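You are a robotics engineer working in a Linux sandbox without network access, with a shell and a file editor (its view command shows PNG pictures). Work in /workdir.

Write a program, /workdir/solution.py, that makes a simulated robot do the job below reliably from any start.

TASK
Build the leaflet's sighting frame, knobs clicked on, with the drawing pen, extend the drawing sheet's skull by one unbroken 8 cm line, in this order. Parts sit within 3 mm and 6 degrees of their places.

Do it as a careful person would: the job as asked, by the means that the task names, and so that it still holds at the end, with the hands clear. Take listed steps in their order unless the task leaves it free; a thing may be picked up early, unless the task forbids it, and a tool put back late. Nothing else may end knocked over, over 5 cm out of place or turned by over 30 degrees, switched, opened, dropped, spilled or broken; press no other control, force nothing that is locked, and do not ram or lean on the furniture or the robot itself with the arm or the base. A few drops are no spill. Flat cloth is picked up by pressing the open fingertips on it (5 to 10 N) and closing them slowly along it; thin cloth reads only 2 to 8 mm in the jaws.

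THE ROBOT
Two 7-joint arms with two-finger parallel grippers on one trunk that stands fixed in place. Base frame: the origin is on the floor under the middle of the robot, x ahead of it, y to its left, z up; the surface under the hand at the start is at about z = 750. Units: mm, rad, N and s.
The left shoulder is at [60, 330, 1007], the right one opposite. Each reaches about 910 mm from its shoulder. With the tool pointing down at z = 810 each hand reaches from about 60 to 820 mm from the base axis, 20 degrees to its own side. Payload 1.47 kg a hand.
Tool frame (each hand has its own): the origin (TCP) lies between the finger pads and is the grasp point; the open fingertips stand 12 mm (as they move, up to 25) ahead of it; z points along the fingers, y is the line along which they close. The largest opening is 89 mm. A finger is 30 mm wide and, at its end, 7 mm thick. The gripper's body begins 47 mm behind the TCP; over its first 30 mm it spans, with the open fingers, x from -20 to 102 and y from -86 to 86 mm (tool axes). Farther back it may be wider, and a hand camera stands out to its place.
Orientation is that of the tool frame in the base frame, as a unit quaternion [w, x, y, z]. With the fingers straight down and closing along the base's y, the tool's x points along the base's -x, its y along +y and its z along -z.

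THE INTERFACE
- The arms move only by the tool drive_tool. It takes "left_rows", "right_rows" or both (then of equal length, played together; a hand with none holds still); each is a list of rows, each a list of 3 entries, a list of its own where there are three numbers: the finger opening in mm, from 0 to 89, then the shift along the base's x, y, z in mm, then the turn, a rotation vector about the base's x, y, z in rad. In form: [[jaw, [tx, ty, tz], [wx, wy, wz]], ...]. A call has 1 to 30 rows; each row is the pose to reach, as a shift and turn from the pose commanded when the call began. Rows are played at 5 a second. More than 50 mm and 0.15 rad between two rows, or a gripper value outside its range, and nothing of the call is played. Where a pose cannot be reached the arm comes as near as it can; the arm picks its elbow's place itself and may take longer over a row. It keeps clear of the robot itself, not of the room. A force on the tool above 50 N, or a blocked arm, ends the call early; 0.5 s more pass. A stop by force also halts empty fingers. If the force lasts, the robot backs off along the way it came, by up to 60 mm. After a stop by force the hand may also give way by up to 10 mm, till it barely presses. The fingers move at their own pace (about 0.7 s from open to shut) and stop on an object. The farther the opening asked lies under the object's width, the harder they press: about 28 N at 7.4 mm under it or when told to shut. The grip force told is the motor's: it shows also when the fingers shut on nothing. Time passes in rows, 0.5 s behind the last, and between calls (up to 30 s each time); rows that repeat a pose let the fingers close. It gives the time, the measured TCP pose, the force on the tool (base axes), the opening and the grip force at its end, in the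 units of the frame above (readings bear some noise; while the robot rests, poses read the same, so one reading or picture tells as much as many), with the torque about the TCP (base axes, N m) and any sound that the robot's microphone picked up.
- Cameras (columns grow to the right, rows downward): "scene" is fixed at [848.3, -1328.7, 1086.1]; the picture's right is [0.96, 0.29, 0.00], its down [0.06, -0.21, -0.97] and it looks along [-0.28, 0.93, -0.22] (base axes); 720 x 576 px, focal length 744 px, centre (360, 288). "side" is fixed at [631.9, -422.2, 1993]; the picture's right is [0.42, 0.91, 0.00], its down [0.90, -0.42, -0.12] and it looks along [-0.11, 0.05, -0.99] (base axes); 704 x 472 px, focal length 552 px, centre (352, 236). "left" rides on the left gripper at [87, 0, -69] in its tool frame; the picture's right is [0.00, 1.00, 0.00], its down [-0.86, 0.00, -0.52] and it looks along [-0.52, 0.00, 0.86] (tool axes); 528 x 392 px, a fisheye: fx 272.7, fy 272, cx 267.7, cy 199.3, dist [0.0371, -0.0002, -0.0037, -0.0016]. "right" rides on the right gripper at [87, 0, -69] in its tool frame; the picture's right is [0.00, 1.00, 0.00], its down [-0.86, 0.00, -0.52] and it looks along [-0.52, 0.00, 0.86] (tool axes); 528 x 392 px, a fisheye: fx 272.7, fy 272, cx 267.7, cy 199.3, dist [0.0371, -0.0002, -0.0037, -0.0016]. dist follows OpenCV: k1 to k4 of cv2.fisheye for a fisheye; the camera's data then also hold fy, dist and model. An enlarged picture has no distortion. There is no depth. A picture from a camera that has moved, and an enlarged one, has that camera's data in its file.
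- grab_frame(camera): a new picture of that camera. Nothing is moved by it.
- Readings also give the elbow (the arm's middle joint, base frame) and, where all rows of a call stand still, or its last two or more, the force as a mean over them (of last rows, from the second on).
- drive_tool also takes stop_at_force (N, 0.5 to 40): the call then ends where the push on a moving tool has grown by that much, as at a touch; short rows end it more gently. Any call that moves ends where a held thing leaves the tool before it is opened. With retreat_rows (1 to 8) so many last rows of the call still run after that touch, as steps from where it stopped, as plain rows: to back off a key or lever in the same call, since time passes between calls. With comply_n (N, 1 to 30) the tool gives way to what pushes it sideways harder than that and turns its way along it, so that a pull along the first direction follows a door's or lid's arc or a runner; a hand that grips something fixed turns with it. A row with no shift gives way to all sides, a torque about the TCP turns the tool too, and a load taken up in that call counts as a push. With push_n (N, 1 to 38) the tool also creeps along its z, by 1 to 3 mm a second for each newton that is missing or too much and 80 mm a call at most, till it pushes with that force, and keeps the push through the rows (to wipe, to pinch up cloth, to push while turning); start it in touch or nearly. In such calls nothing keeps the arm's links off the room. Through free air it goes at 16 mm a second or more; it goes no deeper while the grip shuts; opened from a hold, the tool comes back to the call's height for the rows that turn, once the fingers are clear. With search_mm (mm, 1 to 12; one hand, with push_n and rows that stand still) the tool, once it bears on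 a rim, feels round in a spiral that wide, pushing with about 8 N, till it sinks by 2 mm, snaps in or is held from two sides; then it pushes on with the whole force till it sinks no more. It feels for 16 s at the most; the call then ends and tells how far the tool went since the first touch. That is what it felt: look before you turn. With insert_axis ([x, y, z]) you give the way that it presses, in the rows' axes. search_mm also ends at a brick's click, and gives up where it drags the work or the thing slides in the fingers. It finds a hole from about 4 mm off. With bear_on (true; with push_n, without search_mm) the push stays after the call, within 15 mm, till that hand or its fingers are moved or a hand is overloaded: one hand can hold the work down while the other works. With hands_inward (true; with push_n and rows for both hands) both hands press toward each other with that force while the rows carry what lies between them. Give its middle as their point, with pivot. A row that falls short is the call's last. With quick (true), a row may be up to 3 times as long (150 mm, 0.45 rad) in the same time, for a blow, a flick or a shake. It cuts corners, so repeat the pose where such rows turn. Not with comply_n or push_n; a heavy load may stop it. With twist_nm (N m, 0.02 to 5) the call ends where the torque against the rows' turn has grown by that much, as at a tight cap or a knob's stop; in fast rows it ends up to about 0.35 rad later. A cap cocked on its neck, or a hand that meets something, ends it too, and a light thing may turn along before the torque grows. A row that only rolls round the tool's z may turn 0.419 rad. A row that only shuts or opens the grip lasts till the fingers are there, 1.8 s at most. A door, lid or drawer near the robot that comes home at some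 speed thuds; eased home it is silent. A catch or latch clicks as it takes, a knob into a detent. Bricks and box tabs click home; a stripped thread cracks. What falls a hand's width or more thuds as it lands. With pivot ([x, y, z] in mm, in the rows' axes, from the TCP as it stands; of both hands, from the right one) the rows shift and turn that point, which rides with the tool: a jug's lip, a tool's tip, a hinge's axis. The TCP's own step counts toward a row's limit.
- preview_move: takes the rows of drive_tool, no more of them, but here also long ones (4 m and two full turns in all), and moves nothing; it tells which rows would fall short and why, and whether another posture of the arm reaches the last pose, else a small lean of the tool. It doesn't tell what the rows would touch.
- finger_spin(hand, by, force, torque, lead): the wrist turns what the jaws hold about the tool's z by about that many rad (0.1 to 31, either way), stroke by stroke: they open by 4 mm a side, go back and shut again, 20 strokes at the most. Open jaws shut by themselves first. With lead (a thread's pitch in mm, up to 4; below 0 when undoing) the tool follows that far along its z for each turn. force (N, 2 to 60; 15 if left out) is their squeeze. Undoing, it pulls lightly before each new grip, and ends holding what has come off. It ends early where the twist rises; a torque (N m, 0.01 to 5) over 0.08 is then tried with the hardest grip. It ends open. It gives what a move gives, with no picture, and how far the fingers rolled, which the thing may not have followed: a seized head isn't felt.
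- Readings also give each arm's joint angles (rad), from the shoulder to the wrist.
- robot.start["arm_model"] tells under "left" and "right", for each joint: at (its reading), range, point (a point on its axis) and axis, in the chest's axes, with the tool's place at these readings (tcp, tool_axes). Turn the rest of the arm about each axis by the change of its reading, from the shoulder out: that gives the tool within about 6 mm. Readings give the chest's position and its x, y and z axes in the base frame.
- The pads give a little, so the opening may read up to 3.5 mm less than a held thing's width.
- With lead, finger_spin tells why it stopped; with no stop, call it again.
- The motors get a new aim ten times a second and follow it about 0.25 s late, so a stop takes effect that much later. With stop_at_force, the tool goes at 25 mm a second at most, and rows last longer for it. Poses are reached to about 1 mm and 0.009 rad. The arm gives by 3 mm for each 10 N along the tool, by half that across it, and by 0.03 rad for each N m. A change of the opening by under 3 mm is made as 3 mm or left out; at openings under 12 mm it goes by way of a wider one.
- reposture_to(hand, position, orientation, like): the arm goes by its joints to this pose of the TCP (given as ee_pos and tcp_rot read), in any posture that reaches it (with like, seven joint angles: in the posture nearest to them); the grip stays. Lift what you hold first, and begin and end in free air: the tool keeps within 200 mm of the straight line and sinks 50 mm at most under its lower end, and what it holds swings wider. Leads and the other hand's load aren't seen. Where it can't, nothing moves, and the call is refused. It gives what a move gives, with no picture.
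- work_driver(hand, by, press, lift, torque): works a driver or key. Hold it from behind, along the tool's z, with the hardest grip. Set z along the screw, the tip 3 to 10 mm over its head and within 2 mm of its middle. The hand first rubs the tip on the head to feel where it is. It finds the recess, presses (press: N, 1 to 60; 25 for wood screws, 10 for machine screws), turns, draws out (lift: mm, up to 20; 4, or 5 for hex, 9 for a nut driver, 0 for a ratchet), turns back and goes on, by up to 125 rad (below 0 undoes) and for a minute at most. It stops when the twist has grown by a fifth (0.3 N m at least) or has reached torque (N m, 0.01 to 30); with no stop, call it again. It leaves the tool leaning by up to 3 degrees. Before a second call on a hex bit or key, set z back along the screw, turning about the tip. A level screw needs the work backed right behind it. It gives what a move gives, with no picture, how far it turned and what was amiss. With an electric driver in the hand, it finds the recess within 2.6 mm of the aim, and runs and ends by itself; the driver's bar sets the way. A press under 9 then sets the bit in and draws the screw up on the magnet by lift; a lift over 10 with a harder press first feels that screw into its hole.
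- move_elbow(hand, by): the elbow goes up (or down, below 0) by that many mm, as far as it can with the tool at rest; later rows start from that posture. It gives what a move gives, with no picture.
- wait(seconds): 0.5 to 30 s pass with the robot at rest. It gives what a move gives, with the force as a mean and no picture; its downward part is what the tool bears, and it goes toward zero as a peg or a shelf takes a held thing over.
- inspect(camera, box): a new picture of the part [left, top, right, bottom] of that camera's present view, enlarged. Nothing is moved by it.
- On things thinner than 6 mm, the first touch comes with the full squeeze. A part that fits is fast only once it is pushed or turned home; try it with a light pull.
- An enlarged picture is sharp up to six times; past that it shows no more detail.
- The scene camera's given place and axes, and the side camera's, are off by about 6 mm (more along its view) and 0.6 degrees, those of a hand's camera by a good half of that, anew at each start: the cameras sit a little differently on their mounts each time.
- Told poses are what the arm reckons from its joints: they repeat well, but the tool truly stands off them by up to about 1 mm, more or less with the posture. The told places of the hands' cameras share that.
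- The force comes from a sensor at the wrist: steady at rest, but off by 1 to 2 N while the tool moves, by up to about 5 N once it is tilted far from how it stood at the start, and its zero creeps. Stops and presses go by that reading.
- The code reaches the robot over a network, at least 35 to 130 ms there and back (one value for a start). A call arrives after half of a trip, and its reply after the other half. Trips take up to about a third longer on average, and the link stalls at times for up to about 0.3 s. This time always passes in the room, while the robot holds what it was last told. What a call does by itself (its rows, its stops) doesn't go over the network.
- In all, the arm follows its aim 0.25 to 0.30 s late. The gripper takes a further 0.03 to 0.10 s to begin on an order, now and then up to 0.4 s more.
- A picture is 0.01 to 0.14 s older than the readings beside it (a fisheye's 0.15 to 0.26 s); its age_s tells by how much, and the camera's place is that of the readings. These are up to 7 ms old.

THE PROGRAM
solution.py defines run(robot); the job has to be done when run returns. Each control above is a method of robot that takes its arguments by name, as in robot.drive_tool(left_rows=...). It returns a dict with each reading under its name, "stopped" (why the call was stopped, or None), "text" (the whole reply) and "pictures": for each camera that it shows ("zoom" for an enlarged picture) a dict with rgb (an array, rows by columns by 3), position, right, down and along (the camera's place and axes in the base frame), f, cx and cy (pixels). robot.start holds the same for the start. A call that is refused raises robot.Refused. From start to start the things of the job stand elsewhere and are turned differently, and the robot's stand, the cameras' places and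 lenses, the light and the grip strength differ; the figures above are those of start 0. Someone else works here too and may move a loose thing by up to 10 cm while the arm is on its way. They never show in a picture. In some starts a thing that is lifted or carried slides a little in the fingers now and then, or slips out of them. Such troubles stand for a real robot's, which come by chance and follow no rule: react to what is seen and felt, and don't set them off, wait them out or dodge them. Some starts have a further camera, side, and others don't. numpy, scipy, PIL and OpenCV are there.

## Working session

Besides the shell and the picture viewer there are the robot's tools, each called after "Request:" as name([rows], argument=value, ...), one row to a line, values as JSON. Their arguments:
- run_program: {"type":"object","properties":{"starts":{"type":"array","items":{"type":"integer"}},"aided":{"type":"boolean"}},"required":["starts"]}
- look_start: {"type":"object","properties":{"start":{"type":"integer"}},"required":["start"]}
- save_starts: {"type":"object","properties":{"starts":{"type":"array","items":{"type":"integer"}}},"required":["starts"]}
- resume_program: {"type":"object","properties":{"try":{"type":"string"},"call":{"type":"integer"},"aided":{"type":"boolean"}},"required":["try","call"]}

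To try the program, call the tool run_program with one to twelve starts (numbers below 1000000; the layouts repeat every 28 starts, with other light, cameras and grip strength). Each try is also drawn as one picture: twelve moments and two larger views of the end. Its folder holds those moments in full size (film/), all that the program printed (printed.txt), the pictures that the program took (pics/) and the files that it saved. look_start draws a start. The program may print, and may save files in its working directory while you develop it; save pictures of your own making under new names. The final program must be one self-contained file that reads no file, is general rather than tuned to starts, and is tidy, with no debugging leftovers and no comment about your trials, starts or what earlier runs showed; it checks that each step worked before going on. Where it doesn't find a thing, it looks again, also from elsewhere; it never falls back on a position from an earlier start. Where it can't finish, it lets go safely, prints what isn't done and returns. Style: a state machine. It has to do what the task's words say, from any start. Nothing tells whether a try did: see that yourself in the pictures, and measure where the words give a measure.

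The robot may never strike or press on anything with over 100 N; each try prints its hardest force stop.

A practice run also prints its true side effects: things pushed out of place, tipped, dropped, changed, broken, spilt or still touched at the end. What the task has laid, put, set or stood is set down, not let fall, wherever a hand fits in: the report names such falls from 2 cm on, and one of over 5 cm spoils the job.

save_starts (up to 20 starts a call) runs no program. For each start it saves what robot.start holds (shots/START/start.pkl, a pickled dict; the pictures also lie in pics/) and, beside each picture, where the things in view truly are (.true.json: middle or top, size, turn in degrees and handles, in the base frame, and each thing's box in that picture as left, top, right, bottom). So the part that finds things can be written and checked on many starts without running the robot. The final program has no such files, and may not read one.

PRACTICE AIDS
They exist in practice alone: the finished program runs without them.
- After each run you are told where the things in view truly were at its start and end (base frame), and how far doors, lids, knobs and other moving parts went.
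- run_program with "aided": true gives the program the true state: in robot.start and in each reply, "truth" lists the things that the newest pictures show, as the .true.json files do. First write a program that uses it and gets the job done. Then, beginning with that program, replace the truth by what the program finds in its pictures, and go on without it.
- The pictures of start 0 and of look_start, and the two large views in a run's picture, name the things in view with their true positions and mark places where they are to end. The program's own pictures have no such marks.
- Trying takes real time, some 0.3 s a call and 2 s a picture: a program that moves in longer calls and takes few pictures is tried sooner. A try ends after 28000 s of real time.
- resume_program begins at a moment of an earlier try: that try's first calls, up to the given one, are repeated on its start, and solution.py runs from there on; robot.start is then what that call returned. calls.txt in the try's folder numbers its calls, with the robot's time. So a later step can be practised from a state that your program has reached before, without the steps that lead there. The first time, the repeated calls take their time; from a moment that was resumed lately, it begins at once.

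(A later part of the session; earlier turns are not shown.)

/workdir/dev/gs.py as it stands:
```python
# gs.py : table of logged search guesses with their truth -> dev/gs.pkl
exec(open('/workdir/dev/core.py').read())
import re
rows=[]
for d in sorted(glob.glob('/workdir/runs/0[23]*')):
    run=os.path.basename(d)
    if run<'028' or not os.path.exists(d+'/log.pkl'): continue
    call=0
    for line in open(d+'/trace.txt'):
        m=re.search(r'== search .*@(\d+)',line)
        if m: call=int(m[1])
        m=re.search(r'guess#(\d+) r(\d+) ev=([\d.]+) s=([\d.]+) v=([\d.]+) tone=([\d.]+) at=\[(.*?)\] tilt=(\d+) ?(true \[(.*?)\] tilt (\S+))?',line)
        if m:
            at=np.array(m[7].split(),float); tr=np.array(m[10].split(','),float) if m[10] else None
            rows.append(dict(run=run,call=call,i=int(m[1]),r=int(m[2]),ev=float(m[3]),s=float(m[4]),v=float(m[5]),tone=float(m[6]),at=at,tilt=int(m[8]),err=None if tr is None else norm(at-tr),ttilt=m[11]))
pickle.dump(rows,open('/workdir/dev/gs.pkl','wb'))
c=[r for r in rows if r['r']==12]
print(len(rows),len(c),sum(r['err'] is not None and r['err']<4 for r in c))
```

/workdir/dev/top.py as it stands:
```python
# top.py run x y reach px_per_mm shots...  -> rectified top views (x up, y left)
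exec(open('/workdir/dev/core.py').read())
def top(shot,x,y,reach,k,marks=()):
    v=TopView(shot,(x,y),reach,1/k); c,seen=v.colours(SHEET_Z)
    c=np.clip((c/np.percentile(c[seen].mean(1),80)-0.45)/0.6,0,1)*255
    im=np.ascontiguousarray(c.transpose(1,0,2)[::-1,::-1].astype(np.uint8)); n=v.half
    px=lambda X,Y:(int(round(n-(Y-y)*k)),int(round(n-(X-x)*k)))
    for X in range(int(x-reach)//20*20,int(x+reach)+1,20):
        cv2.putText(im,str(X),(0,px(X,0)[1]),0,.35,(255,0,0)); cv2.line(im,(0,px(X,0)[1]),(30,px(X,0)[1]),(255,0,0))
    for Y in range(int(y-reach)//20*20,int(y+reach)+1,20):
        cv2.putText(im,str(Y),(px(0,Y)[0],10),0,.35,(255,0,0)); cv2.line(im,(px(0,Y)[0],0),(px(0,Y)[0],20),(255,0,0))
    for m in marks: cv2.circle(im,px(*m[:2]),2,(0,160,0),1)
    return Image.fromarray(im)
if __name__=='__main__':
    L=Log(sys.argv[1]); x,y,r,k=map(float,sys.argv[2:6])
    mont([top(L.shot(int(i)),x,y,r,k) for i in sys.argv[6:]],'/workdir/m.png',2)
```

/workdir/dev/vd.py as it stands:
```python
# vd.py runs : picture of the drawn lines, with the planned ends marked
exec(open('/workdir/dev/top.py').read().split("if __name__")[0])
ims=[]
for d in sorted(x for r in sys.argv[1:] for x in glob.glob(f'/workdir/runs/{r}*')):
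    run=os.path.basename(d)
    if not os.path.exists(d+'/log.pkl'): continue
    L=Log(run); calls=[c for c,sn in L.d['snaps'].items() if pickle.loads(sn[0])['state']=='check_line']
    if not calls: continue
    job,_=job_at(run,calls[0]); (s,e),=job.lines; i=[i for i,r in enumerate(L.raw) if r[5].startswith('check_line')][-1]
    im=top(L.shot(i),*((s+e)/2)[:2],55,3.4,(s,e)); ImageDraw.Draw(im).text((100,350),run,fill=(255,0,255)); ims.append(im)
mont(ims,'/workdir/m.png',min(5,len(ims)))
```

Request:
run_program(starts=[40,41,42,44,45,46], aided=true)

```text
start 40: the program ran to its end; ended at 1406 s after 785 calls; force stops 0; side effects: none; picture: runs/035_start40/film.png
truly, at the start (base frame, mm): frame base middle [441.0, -235.0, 761.0], turned -11.0 degrees; grooved post middle [500.0, 86.0, 836.0], turned -84.0 degrees; grooved post middle [508.0, 12.0, 836.0], turned -84.0 degrees; bottom rail middle [350.0, 216.0, 778.0], turned -84.0 degrees; grid pane middle [483.0, 225.0, 806.0], turned -84.0 degrees; top rail middle [416.0, 213.0, 780.0], turned -84.0 degrees; sight rod middle [437.0, 64.0, 790.0], turned -84.0 degrees; sight sleeve middle [444.0, 0.0, 788.0], turned -84.0 degrees; peep sight middle [342.0, 104.0, 792.0], turned -84.0 degrees; post knob middle [364.0, 46.0, 778.0], turned -84.0 degrees; post knob middle [370.0, -13.0, 778.0], turned -84.0 degrees; drawing pen middle [747.0, -25.0, 756.0], turned -173.0 degrees; drawing sheet middle [750.0, -154.0, 750.0], its own corners [[602.0, 51.0, 750.0], [600.0, -360.0, 758.0], [898.0, -360.0, 754.0], [898.0, 60.0, 754.0]], 100% lying open; frame board middle [415.0, 132.0, 764.0], turned -84.0 degrees; graphite pencil middle [716.0, -423.0, 754.0], turned -2.0 degrees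; dip pen middle [715.0, -477.0, 754.0], turned 95.0 degrees
truly, at the end (base frame, mm): frame base middle [441.0, -235.0, 761.0], turned -11.0 degrees; grooved post middle [529.0, -203.0, 836.0], turned 169.0 degrees; grooved post middle [372.0, -173.0, 836.0], turned -11.0 degrees; bottom rail middle [451.0, -188.0, 782.0], turned 169.0 degrees; grid pane middle [450.0, -188.0, 844.0], turned 169.0 degrees; top rail middle [451.0, -188.0, 902.0], turned 169.0 degrees; sight rod middle [432.0, -286.0, 790.0], turned -53.0 degrees; sight sleeve middle [432.0, -286.0, 792.0], turned -94.0 degrees; peep sight middle [432.0, -286.0, 836.0], turned -10.0 degrees; post knob middle [372.0, -173.0, 917.0], turned -11.0 degrees; post knob middle [529.0, -203.0, 917.0], turned -3.0 degrees; drawing pen middle [748.0, -24.0, 756.0], turned -174.0 degrees; drawing sheet middle [751.0, -154.0, 750.0], its own corners [[611.0, 56.0, 750.0], [594.0, -354.0, 758.0], [892.0, -365.0, 754.0], [907.0, 54.0, 754.0]], 100% lying open; frame leaflet middle [407.0, -606.0, 883.0], turned -87.0 degrees
SUMMARY seated 11 calls 785 events ['hold0', 'hold1', 'hold4', 'hold6', 'hold8', '481:the sight sleeve has slid in the jaws', 'hold9', '576:the peep sight has slid in the jaws', '624:the peep sight stops 16 mm short of its seat']

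start 41: the program ran to its end; ended at 1631 s after 870 calls; force stops 0; side effects: none; picture: runs/035_start41/film.png
truly, at the start (base frame, mm): frame base middle [421.0, -176.0, 761.0], turned -91.0 degrees; grooved post middle [456.0, 126.0, 836.0], turned -90.0 degrees; grooved post middle [456.0, 51.0, 836.0], turned -90.0 degrees; bottom rail middle [322.0, 271.0, 778.0], turned -90.0 degrees; grid pane middle [455.0, 266.0, 806.0], turned -90.0 degrees; top rail middle [387.0, 261.0, 780.0], turned -90.0 degrees; sight rod middle [391.0, 111.0, 790.0], turned -90.0 degrees; sight sleeve middle [391.0, 46.0, 788.0], turned -90.0 degrees; peep sight middle [301.0, 161.0, 792.0], turned -90.0 degrees; post knob middle [316.0, 101.0, 778.0], turned -90.0 degrees; post knob middle [316.0, 41.0, 778.0], turned -90.0 degrees; drawing pen middle [690.0, 51.0, 756.0], turned -180.0 degrees; drawing sheet middle [700.0, -104.0, 750.0], its own corners [[552.0, 101.0, 750.0], [550.0, -310.0, 758.0], [848.0, -310.0, 754.0], [848.0, 110.0, 754.0]], 100% lying open; frame board middle [376.0, 181.0, 764.0], turned -90.0 degrees; pen cap middle [690.0, 110.0, 758.0], turned -180.0 degrees; brown wrapping paper middle [674.0, 353.0, 752.0], its own corners [[553.0, 465.0, 750.0], [608.0, 241.0, 752.0], [800.0, 229.0, 753.0], [740.0, 534.0, 756.0]], 100% lying open
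truly, at the end (base frame, mm): frame base middle [419.0, -177.0, 761.0], turned -90.0 degrees; grooved post middle [468.0, -257.0, 836.0], turned -90.0 degrees; grooved post middle [467.0, -97.0, 836.0], turned -90.0 degrees; bottom rail middle [467.0, -177.0, 782.0], turned 90.0 degrees; grid pane middle [467.0, -177.0, 844.0], turned 90.0 degrees; top rail middle [468.0, -177.0, 902.0], turned 90.0 degrees; sight rod middle [368.0, -177.0, 790.0], turned 127.0 degrees; sight sleeve middle [367.0, -176.0, 792.0], turned 22.0 degrees; peep sight middle [368.0, -176.0, 836.0], turned 90.0 degrees; post knob middle [467.0, -97.0, 917.0], turned -51.0 degrees; post knob middle [468.0, -257.0, 917.0], turned -172.0 degrees; drawing pen middle [691.0, 51.0, 756.0], turned 180.0 degrees; drawing sheet middle [700.0, -104.0, 750.0], its own corners [[554.0, 101.0, 750.0], [549.0, -309.0, 758.0], [848.0, -312.0, 754.0], [850.0, 108.0, 754.0]], 100% lying open; frame leaflet middle [355.0, -590.0, 883.0], turned -85.0 degrees
SUMMARY seated 11 calls 870 events ['hold1', '122:the fingers missed the bottom rail', '246:the grid pane has slid in the jaws', 'hold4', '322:the top rail has slid in the jaws', 'hold5', 'hold6', 'hold7', '535:the sight rod has slid in the jaws', '586:the sight rod stops 12 mm short of its seat', 'hold8', 'hold9', 'hold10']

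start 42: the program ran to its end; ended at 1359 s after 802 calls; force stops 0; side effects: none; picture: runs/035_start42/film.png
truly, at the start (base frame, mm): frame base middle [442.0, -142.0, 761.0], turned -23.0 degrees; grooved post middle [481.0, 177.0, 836.0], turned -97.0 degrees; grooved post middle [471.0, 102.0, 836.0], turned -97.0 degrees; bottom rail middle [364.0, 337.0, 778.0], turned -97.0 degrees; grid pane middle [496.0, 316.0, 806.0], turned -97.0 degrees; top rail middle [428.0, 319.0, 780.0], turned -97.0 degrees; sight rod middle [414.0, 170.0, 790.0], turned -97.0 degrees; sight sleeve middle [406.0, 105.0, 788.0], turned -97.0 degrees; peep sight middle [331.0, 230.0, 792.0], turned -97.0 degrees; post knob middle [339.0, 169.0, 778.0], turned -97.0 degrees; post knob middle [331.0, 110.0, 778.0], turned -97.0 degrees; drawing pen middle [747.0, 75.0, 756.0], turned -173.0 degrees; drawing sheet middle [750.0, -54.0, 750.0], its own corners [[602.0, 151.0, 750.0], [600.0, -260.0, 758.0], [898.0, -260.0, 754.0], [898.0, 160.0, 754.0]], 100% lying open; frame board middle [408.0, 241.0, 764.0], turned -97.0 degrees; pen cap middle [740.0, 134.0, 758.0], turned -173.0 degrees; graphite pencil middle [716.0, -323.0, 754.0], turned -2.0 degrees
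truly, at the end (base frame, mm): frame base middle [442.0, -142.0, 761.0], turned -23.0 degrees; grooved post middle [535.0, -129.0, 836.0], turned -23.0 degrees; grooved post middle [387.0, -67.0, 836.0], turned -23.0 degrees; bottom rail middle [461.0, -98.0, 782.0], turned 157.0 degrees; grid pane middle [460.0, -98.0, 844.0], turned -23.0 degrees; top rail middle [461.0, -98.0, 902.0], turned -23.0 degrees; sight rod middle [422.0, -190.0, 790.0], turned 137.0 degrees; sight sleeve middle [422.0, -190.0, 792.0], turned 68.0 degrees; peep sight middle [423.0, -190.0, 836.0], turned -23.0 degrees; post knob middle [387.0, -67.0, 917.0], turned -114.0 degrees; post knob middle [535.0, -129.0, 917.0], turned -110.0 degrees; drawing pen middle [748.0, 76.0, 756.0], turned -174.0 degrees; drawing sheet middle [750.0, -56.0, 750.0], its own corners [[610.0, 154.0, 750.0], [594.0, -257.0, 758.0], [893.0, -267.0, 754.0], [905.0, 153.0, 754.0]], 100% lying open
SUMMARY seated 11 calls 802 events ['hold0', '36:the post has slid in the jaws', 'hold1', 'hold2', '162:the bottom rail has slid in the jaws', '208:the bottom rail has slid in the jaws', 'hold5', 'hold6', 'hold7', 'hold8', '555:the sight sleeve has slid in the jaws', 'hold10', '733:the drawing pen has slid in the jaws']

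start 44: the program ran to its end; ended at 1890 s after 981 calls; force stops 0; side effects: none; picture: runs/035_start44/film.png
truly, at the start (base frame, mm): frame base middle [443.0, -290.0, 761.0], turned 6.0 degrees; grooved post middle [470.0, 57.0, 836.0], turned -90.0 degrees; grooved post middle [471.0, -18.0, 836.0], turned -90.0 degrees; bottom rail middle [335.0, 201.0, 778.0], turned -90.0 degrees; grid pane middle [468.0, 197.0, 806.0], turned -90.0 degrees; top rail middle [400.0, 191.0, 780.0], turned -90.0 degrees; sight rod middle [406.0, 41.0, 790.0], turned -90.0 degrees; sight sleeve middle [279.0, -142.0, 770.0], turned -175.0 degrees; peep sight middle [315.0, 91.0, 792.0], turned -90.0 degrees; post knob middle [331.0, 31.0, 778.0], turned -90.0 degrees; post knob middle [326.0, -135.0, 760.0], turned -112.0 degrees; drawing pen middle [742.0, -10.0, 756.0], turned -177.0 degrees; drawing sheet middle [750.0, -154.0, 750.0], its own corners [[602.0, 51.0, 750.0], [600.0, -360.0, 758.0], [898.0, -360.0, 754.0], [898.0, 60.0, 754.0]], 100% lying open; frame board middle [390.0, 111.0, 764.0], turned -90.0 degrees; pen cap middle [739.0, 49.0, 758.0], turned -178.0 degrees; brown wrapping paper middle [724.0, 303.0, 752.0], its own corners [[603.0, 415.0, 750.0], [658.0, 191.0, 752.0], [850.0, 179.0, 753.0], [790.0, 484.0, 756.0]], 100% lying open
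truly, at the end (base frame, mm): frame base middle [441.0, -291.0, 761.0], turned 5.0 degrees; grooved post middle [517.0, -237.0, 836.0], turned -175.0 degrees; grooved post middle [358.0, -251.0, 836.0], turned 5.0 degrees; bottom rail middle [437.0, -243.0, 782.0], turned 5.0 degrees; grid pane middle [437.0, -244.0, 844.0], turned -175.0 degrees; top rail middle [438.0, -243.0, 902.0], turned -175.0 degrees; sight rod middle [445.0, -344.0, 790.0], turned 7.0 degrees; sight sleeve middle [445.0, -344.0, 792.0], turned 117.0 degrees; peep sight middle [446.0, -343.0, 836.0], turned -175.0 degrees; post knob middle [358.0, -251.0, 917.0], turned -122.0 degrees; post knob middle [517.0, -237.0, 917.0], turned 84.0 degrees; drawing pen middle [744.0, -10.0, 756.0], turned -177.0 degrees; drawing sheet middle [750.0, -154.0, 750.0], its own corners [[603.0, 51.0, 750.0], [600.0, -359.0, 758.0], [898.0, -360.0, 754.0], [899.0, 59.0, 754.0]], 100% lying open; frame leaflet middle [423.0, -629.0, 883.0], turned -92.0 degrees
SUMMARY seated 11 calls 981 events ['hold0', 'hold1', '100:the post has slid in the jaws', 'hold2', 'hold3', '261:the grid pane has slid in the jaws', 'hold4', 'hold5', 'hold6', 'hold7', '570:the sight rod stops 15 mm short of its seat', '622:the sight rod stops 8 mm short of its seat', '686:there is no free way for the right arm', 'hold8', 'hold10', '896:the drawing pen has slid in the jaws']

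start 45: the program ran to its end; ended at 1565 s after 869 calls; force stops 0; side effects: none; picture: runs/035_start45/film.png
truly, at the start (base frame, mm): frame base middle [397.0, -297.0, 761.0], turned -82.0 degrees; grooved post middle [500.0, -10.0, 836.0], turned -91.0 degrees; grooved post middle [498.0, -85.0, 836.0], turned -91.0 degrees; bottom rail middle [369.0, 138.0, 778.0], turned -91.0 degrees; grid pane middle [502.0, 130.0, 806.0], turned -91.0 degrees; top rail middle [433.0, 127.0, 780.0], turned -91.0 degrees; sight rod middle [435.0, -23.0, 790.0], turned -91.0 degrees; sight sleeve middle [433.0, -88.0, 788.0], turned -91.0 degrees; peep sight middle [346.0, 29.0, 792.0], turned -91.0 degrees; post knob middle [360.0, -32.0, 778.0], turned -91.0 degrees; post knob middle [358.0, -92.0, 778.0], turned -91.0 degrees; drawing pen middle [747.0, -75.0, 756.0], turned -173.0 degrees; drawing sheet middle [750.0, -204.0, 750.0], its own corners [[602.0, 1.0, 750.0], [600.0, -410.0, 758.0], [898.0, -410.0, 754.0], [898.0, 10.0, 754.0]], 100% lying open; frame board middle [421.0, 47.0, 764.0], turned -91.0 degrees; pen cap middle [740.0, -16.0, 758.0], turned -173.0 degrees; brown wrapping paper middle [724.0, 253.0, 752.0], its own corners [[603.0, 365.0, 750.0], [658.0, 141.0, 752.0], [850.0, 129.0, 753.0], [790.0, 434.0, 756.0]], 100% lying open
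truly, at the end (base frame, mm): frame base middle [397.0, -297.0, 761.0], turned -82.0 degrees; grooved post middle [455.0, -369.0, 836.0], turned 97.0 degrees; grooved post middle [434.0, -211.0, 836.0], turned 98.0 degrees; bottom rail middle [445.0, -291.0, 782.0], turned 98.0 degrees; grid pane middle [445.0, -290.0, 844.0], turned -82.0 degrees; top rail middle [445.0, -290.0, 902.0], turned -82.0 degrees; sight rod middle [346.0, -304.0, 790.0], turned -37.0 degrees; sight sleeve middle [346.0, -304.0, 792.0], turned -25.0 degrees; peep sight middle [346.0, -304.0, 836.0], turned -82.0 degrees; post knob middle [434.0, -211.0, 917.0], turned -82.0 degrees; post knob middle [455.0, -369.0, 917.0], turned -175.0 degrees; drawing pen middle [747.0, -74.0, 756.0], turned -173.0 degrees; drawing sheet middle [750.0, -204.0, 750.0], its own corners [[606.0, 2.0, 750.0], [598.0, -408.0, 758.0], [896.0, -413.0, 754.0], [902.0, 7.0, 754.0]], 100% lying open; frame leaflet middle [433.0, -663.0, 883.0], turned -90.0 degrees
SUMMARY seated 11 calls 869 events ['hold1', 'hold2', '218:the bottom rail has slid in the jaws', 'hold3', '296:the grid pane slipped out of the fingers', 'hold6', 'hold8', 'hold9', '669:the peep sight has slid in the jaws', 'hold10', '761:the drawing pen has slid in the jaws', '819:the drawing pen has slid in the jaws']

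start 46: the program ran to its end; ended at 1436 s after 804 calls; force stops 0; side effects: none; picture: runs/035_start46/film.png
truly, at the start (base frame, mm): frame base middle [429.0, -227.0, 761.0], turned -175.0 degrees; grooved post middle [442.0, 77.0, 836.0], turned -102.0 degrees; grooved post middle [427.0, 3.0, 836.0], turned -102.0 degrees; bottom rail middle [339.0, 246.0, 778.0], turned -102.0 degrees; grid pane middle [469.0, 214.0, 806.0], turned -102.0 degrees; top rail middle [401.0, 223.0, 780.0], turned -102.0 degrees; sight rod middle [375.0, 75.0, 790.0], turned -102.0 degrees; sight sleeve middle [298.0, -196.0, 770.0], turned 174.0 degrees; peep sight middle [297.0, 142.0, 792.0], turned -102.0 degrees; post knob middle [300.0, 81.0, 778.0], turned -102.0 degrees; post knob middle [288.0, 22.0, 778.0], turned -102.0 degrees; drawing pen middle [695.0, 49.0, 756.0], turned -179.0 degrees; drawing sheet middle [700.0, -104.0, 750.0], its own corners [[552.0, 101.0, 750.0], [550.0, -309.0, 758.0], [848.0, -310.0, 754.0], [848.0, 110.0, 754.0]], 100% lying open; frame board middle [375.0, 147.0, 764.0], turned -102.0 degrees; pen cap middle [694.0, 108.0, 758.0], turned -179.0 degrees; brown wrapping paper middle [674.0, 353.0, 752.0], its own corners [[553.0, 465.0, 750.0], [608.0, 241.0, 752.0], [800.0, 229.0, 753.0], [740.0, 534.0, 756.0]], 100% lying open
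truly, at the end (base frame, mm): frame base middle [429.0, -227.0, 761.0], turned -175.0 degrees; grooved post middle [353.0, -281.0, 836.0], turned 4.0 degrees; grooved post middle [513.0, -269.0, 836.0], turned -175.0 degrees; bottom rail middle [432.0, -275.0, 782.0], turned -176.0 degrees; grid pane middle [434.0, -275.0, 844.0], turned -175.0 degrees; top rail middle [433.0, -275.0, 902.0], turned -175.0 degrees; sight rod middle [425.0, -175.0, 790.0], turned 123.0 degrees; sight sleeve middle [424.0, -175.0, 792.0], turned -135.0 degrees; peep sight middle [424.0, -175.0, 836.0], turned -176.0 degrees; post knob middle [513.0, -269.0, 917.0], turned -87.0 degrees; post knob middle [352.0, -281.0, 917.0], turned -86.0 degrees; drawing pen middle [698.0, 48.0, 756.0], turned 180.0 degrees; drawing sheet middle [700.0, -104.0, 750.0], its own corners [[549.0, 98.0, 750.0], [554.0, -312.0, 758.0], [853.0, -308.0, 754.0], [845.0, 112.0, 754.0]], 100% lying open; frame leaflet middle [364.0, -570.0, 883.0], turned -92.0 degrees
SUMMARY seated 11 calls 804 events ['hold0', '39:the post has slid in the jaws', 'hold1', 'hold2', 'hold4', 'hold5', 'hold7', '386:the sight rod slipped out of the fingers', '428:the sight rod slipped out of the fingers', 'hold8', '579:the base is not where it was', 'hold9']
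```

```bash
cd /workdir && export OMP_NUM_THREADS=1 OPENBLAS_NUM_THREADS=1 && cp -r src old/src_035; python dev/evd.py 035; rm -f m.png; sed -i 's/min(5,len(ims))/min(5,len(ims)) if len(ims)!=6 else 3/' dev/vd.py; python dev/vd.py 035; dev/pq 035_start44 540 700 150 | grep -E 'ERR|!!|HOLD|STOP|search_mm|push_n|way|fit#.*(base|rod)|examined' | head -40
```

```text
035_start40 left askew -0.00  | short 3.3 aside -3.9 darkest at 8.2 -3.3 parts 2
035_start41 left askew 0.02  | short -0.0 aside 1.0 darkest at 1.2 0.2 parts 1
035_start42 left askew -0.02  | short 1.6 aside -1.7 darkest at 0.4 -0.4 parts 1
035_start44 left askew 0.05  | short -1.1 aside -3.1 darkest at 2.0 -1.5 parts 1
035_start45 left askew 0.00  | short 3.0 aside -5.0 darkest at 3.8 -1.0 parts 2
035_start46 left askew 0.01  | short 0.9 aside 0.0 darkest at 0.0 0.3 parts 1
 way on use seat right cost 0.9 lean 0.76 to [448 -341 754] 1s
 ** ERR check_hold foot [-10.4 0.4 -12.5] mid [-10.4 0.3 -12.5] axis 0.2
 fit#336 base s=0.57/0.3 d=[-0.1 -0.7 0.2] r=[0 1 1] at=[442.8 -289.5 750.2]
 564 t1041 drive r n5 j0 [0.0 0.0 -23.0] {sf: 5} -> [453.6 -340.9 830.1] F[0.1 -1.1 0.1] w9.9 g28 STOP 3 (right) FORCE 
 565 t1058 drive r n2 j0 [0.0 0.0 0.0] {'push_n': 8, 'search_mm': 3, 'insert_axis': [0, 0, -1]} -> [452.8 -341.8 829.6] F[3.6 0.5 6.2] w9.6 g28 {'the 
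 567 t1060 drive r n4 j0 [0.0 0.0 -19.5] {sf: 5} -> [453.3 -341.4 829.5] F[0.4 -0.7 0.3] w9.6 g28 STOP 2 (right) FORCE 
 568 t1077 drive r n2 j0 [0.0 0.0 0.0] {'push_n': 8, 'search_mm': 3, 'insert_axis': [0, 0, -1]} -> [452.6 -342.2 829.3] F[5.0 0.7 5.6] w9.6 g27 {'the 
 570 t1079 drive r n4 j0 [0.0 0.0 -19.2] {sf: 5} -> [452.7 -341.5 829.2] F[0.4 -1.1 0.6] w9.6 g28 STOP 2 (right) FORCE 
 !! TROUBLE the sight rod stops 15 mm short of its seat
 examined#337 s=0.67 v=1.0 tone=0.92 moved=[-5.1 -0.7 -5.1] swing=0.9 at=[383.4 -65.7 1093.5] tilt=44.5 1s true [379.0, -66.0, 1088.0] tilt 44
 fit#338 sight rod s=0.58/0.6 d=[-1.0 -0.1 0.8] r=[0 -19 0] at=[359.9 -65.5 1065.9]
 ** ERR examine foot [-6.8 -0.4 -6.2] mid [-6.8 -0.5 -6.2] axis 0.2
 fit#351 base s=0.59/0.4 d=[-0.4 1.0 1.9] r=[-17 14 -10] at=[444.5 -289.7 751.9]
 fit#359 base s=0.61/0.4 d=[1.0 -1.6 0.4] r=[-0 2 -9] at=[443.9 -291.0 750.4]
 way on use seat right cost 0.6 lean 0.76 to [448 -341 754] 1s
 fit#373 sight rod s=0.63/0.4 d=[0.6 -0.1 -1.6] r=[0 1 -0] at=[449.7 -341.5 794.6]
 ** ERR check_hold foot [-6.1 -0.5 -7.8] mid [-6.1 -0.6 -7.8] axis 0.1
 fit#374 base s=0.53/0.3 d=[-0.2 0.0 0.2] r=[0 1 -3] at=[442.6 -289.5 750.2]
 616 t1165 drive r n5 j0 [0.0 0.0 -23.0] {sf: 5} -> [452.7 -341.0 829.2] F[0.0 -1.4 0.3] w9.6 g28 STOP 5 (right) FORCE 
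 617 t1182 drive r n2 j0 [0.0 0.0 0.0] {'push_n': 8, 'search_mm': 3, 'insert_axis': [0, 0, -1]} -> [452.5 -342.0 828.8] F[3.9 0.2 5.9] w9.6 g28 {'the 
 619 t1184 drive r n3 j0 [0.0 0.0 -12.3] {sf: 5} -> [452.9 -341.5 828.8] F[-0.1 -0.9 0.5] w9.6 g29 STOP 2 (right) FORCE 
 620 t1201 drive r n2 j0 [0.0 0.0 0.0] {'push_n': 8, 'search_mm': 3, 'insert_axis': [0, 0, -1]} -> [452.3 -342.2 828.4] F[3.3 0.5 5.9] w9.6 g29 {'the 
 622 t1203 drive r n3 j0 [0.0 0.0 -11.9] {sf: 5} -> [452.5 -341.8 828.7] F[2.2 0.2 0.3] w9.6 g28 STOP 3 (right) FORCE 
 !! TROUBLE the sight rod stops 8 mm short of its seat
 examined#375 s=0.75 v=1.2 tone=0.92 moved=[-5.7 0.8 -5.2] swing=0.9 at=[378.6 -65.8 1088.6] tilt=44.4 1s true [379.0, -66.0, 1088.0] tilt 44
 fit#376 sight rod s=0.64/0.6 d=[-0.6 -0.0 0.4] r=[-0 -3 0] at=[353.8 -65.4 1061.9]
 ** ERR examine foot [-0.8 0.3 -2.4] mid [-1.1 0.1 -2.1] axis 0.7
 fit#389 base s=0.59/0.4 d=[-0.9 0.8 2.2] r=[-19 13 -0] at=[443.5 -290.1 752.2]
 fit#397 base s=0.60/0.4 d=[0.4 -0.5 2.7] r=[-19 15 -30] at=[443.1 -289.9 752.7]
 way on use lay right cost 0.1 lean 0.77 to [480 -140 750] 5s
 fit#411 sight rod s=0.84/0.7 d=[-0.2 -0.2 -0.4] r=[1 4 -1] at=[479.7 -139.2 785.0]
 ** ERR check_hold foot [-0.7 -0.0 -3.1] mid [-1.2 -0.1 -2.7] axis 1.0
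 662 t1284 drive r n7 j0 [0.0 0.0 -31.0] {sf: 3} -> [480.9 -133.7 824.6] F[-0.3 0.9 -1.0] w9.6 g27 STOP 7 (right) FORCE 
 way seat right cost 1.3 lean 0.25 from [480 -140 750] tilt 0 to [447 -341 754] 1s
 fit#412 sight rod s=0.84/1.0 d=[0.4 0.2 0.2] r=[1 3 0] at=[480.2 -140.4 750.2]
 fit#413 sight rod s=0.80/0.4 d=[-0.1 -0.2 -1.6] r=[2 3 -1] at=[446.7 -341.0 795.0]
 fit#414 base s=0.53/0.3 d=[-0.4 -0.7 0.2] r=[0 0 -7] at=[442.2 -290.2 750.2]
 682 t1312 drive r n5 j0 [0.0 0.0 -23.0] {sf: 5} -> [446.2 -342.2 823.2] F[-0.5 0.2 -0.4] w9.6 g28 STOP 5 (right) FORCE 
 fit#415 sight rod s=0.76/0.8 d=[-0.4 -0.1 0.3] r=[2 1 0] at=[446.2 -342.0 754.3]
 way seat right cost 2.9 lean 0.25 from [276 -140 750] tilt 0 to [447 -342 772] 1s
```

View /workdir/m.png

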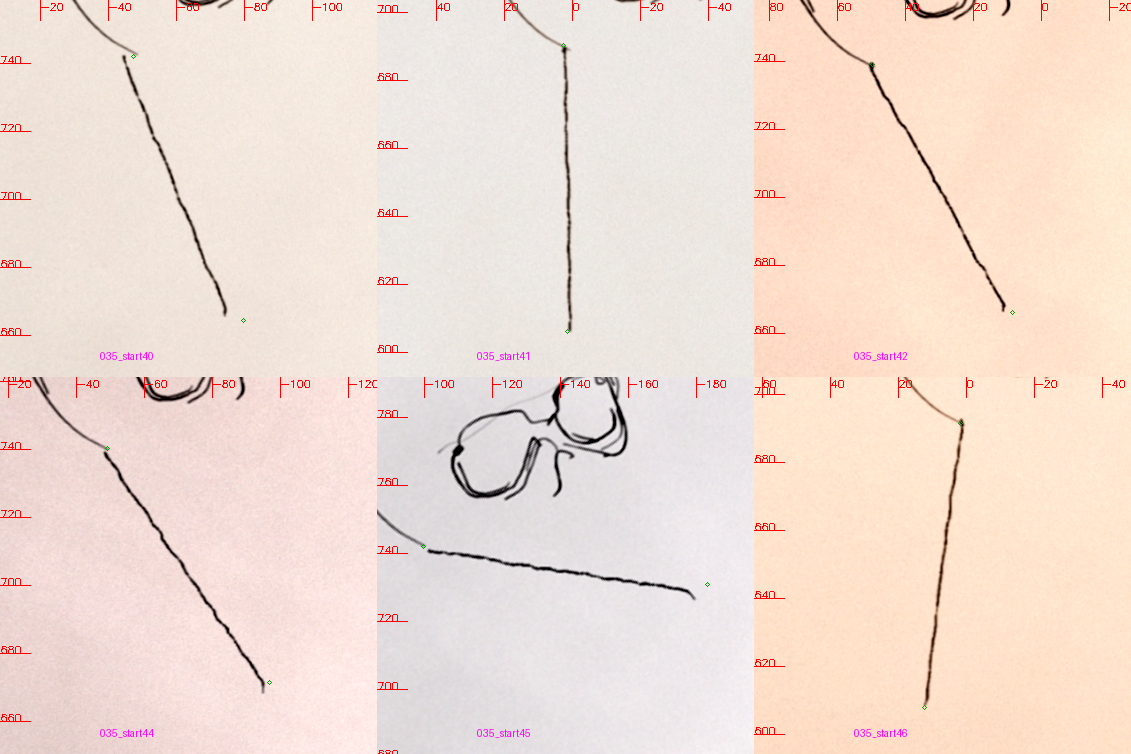

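```bash
cd /workdir && ls src dev && wc -l src/*
```

```text
dev:
_built.py
build.py
cal1.pkl
cal1.py
cal2.py
cal3.py
cal4.py
core.py
ds.py
ed.py
evd.py
evh.py
evl.py
evp.py
evs.py
fit0.py
g.py
gs.pkl
gs.py
h_data.py
h_drop.py
h_hold.py
h_pen.py
h_skip.py
h_try.py
h_x1.py
lay.pkl
lay.py
lay2.pkl
lays.py
lib0.py
m_collect.py
m_debug.py
mont.py
pb
pl
pq
top.py
tune.py
tune2.py
v1.py
vd.py
vf.py

src:
a_geometry.py
b_shapes.py
b_solids.py
c_fit.py
d_parts.py
e_search.py
f_arm.py
g_bench.py
h_plan.py
j_job.py
   105 src/a_geometry.py
   143 src/b_shapes.py
    52 src/b_solids.py
   227 src/c_fit.py
   227 src/d_parts.py
   156 src/e_search.py
   219 src/f_arm.py
   190 src/g_bench.py
   381 src/h_plan.py
   606 src/j_job.py
  2306 total
```

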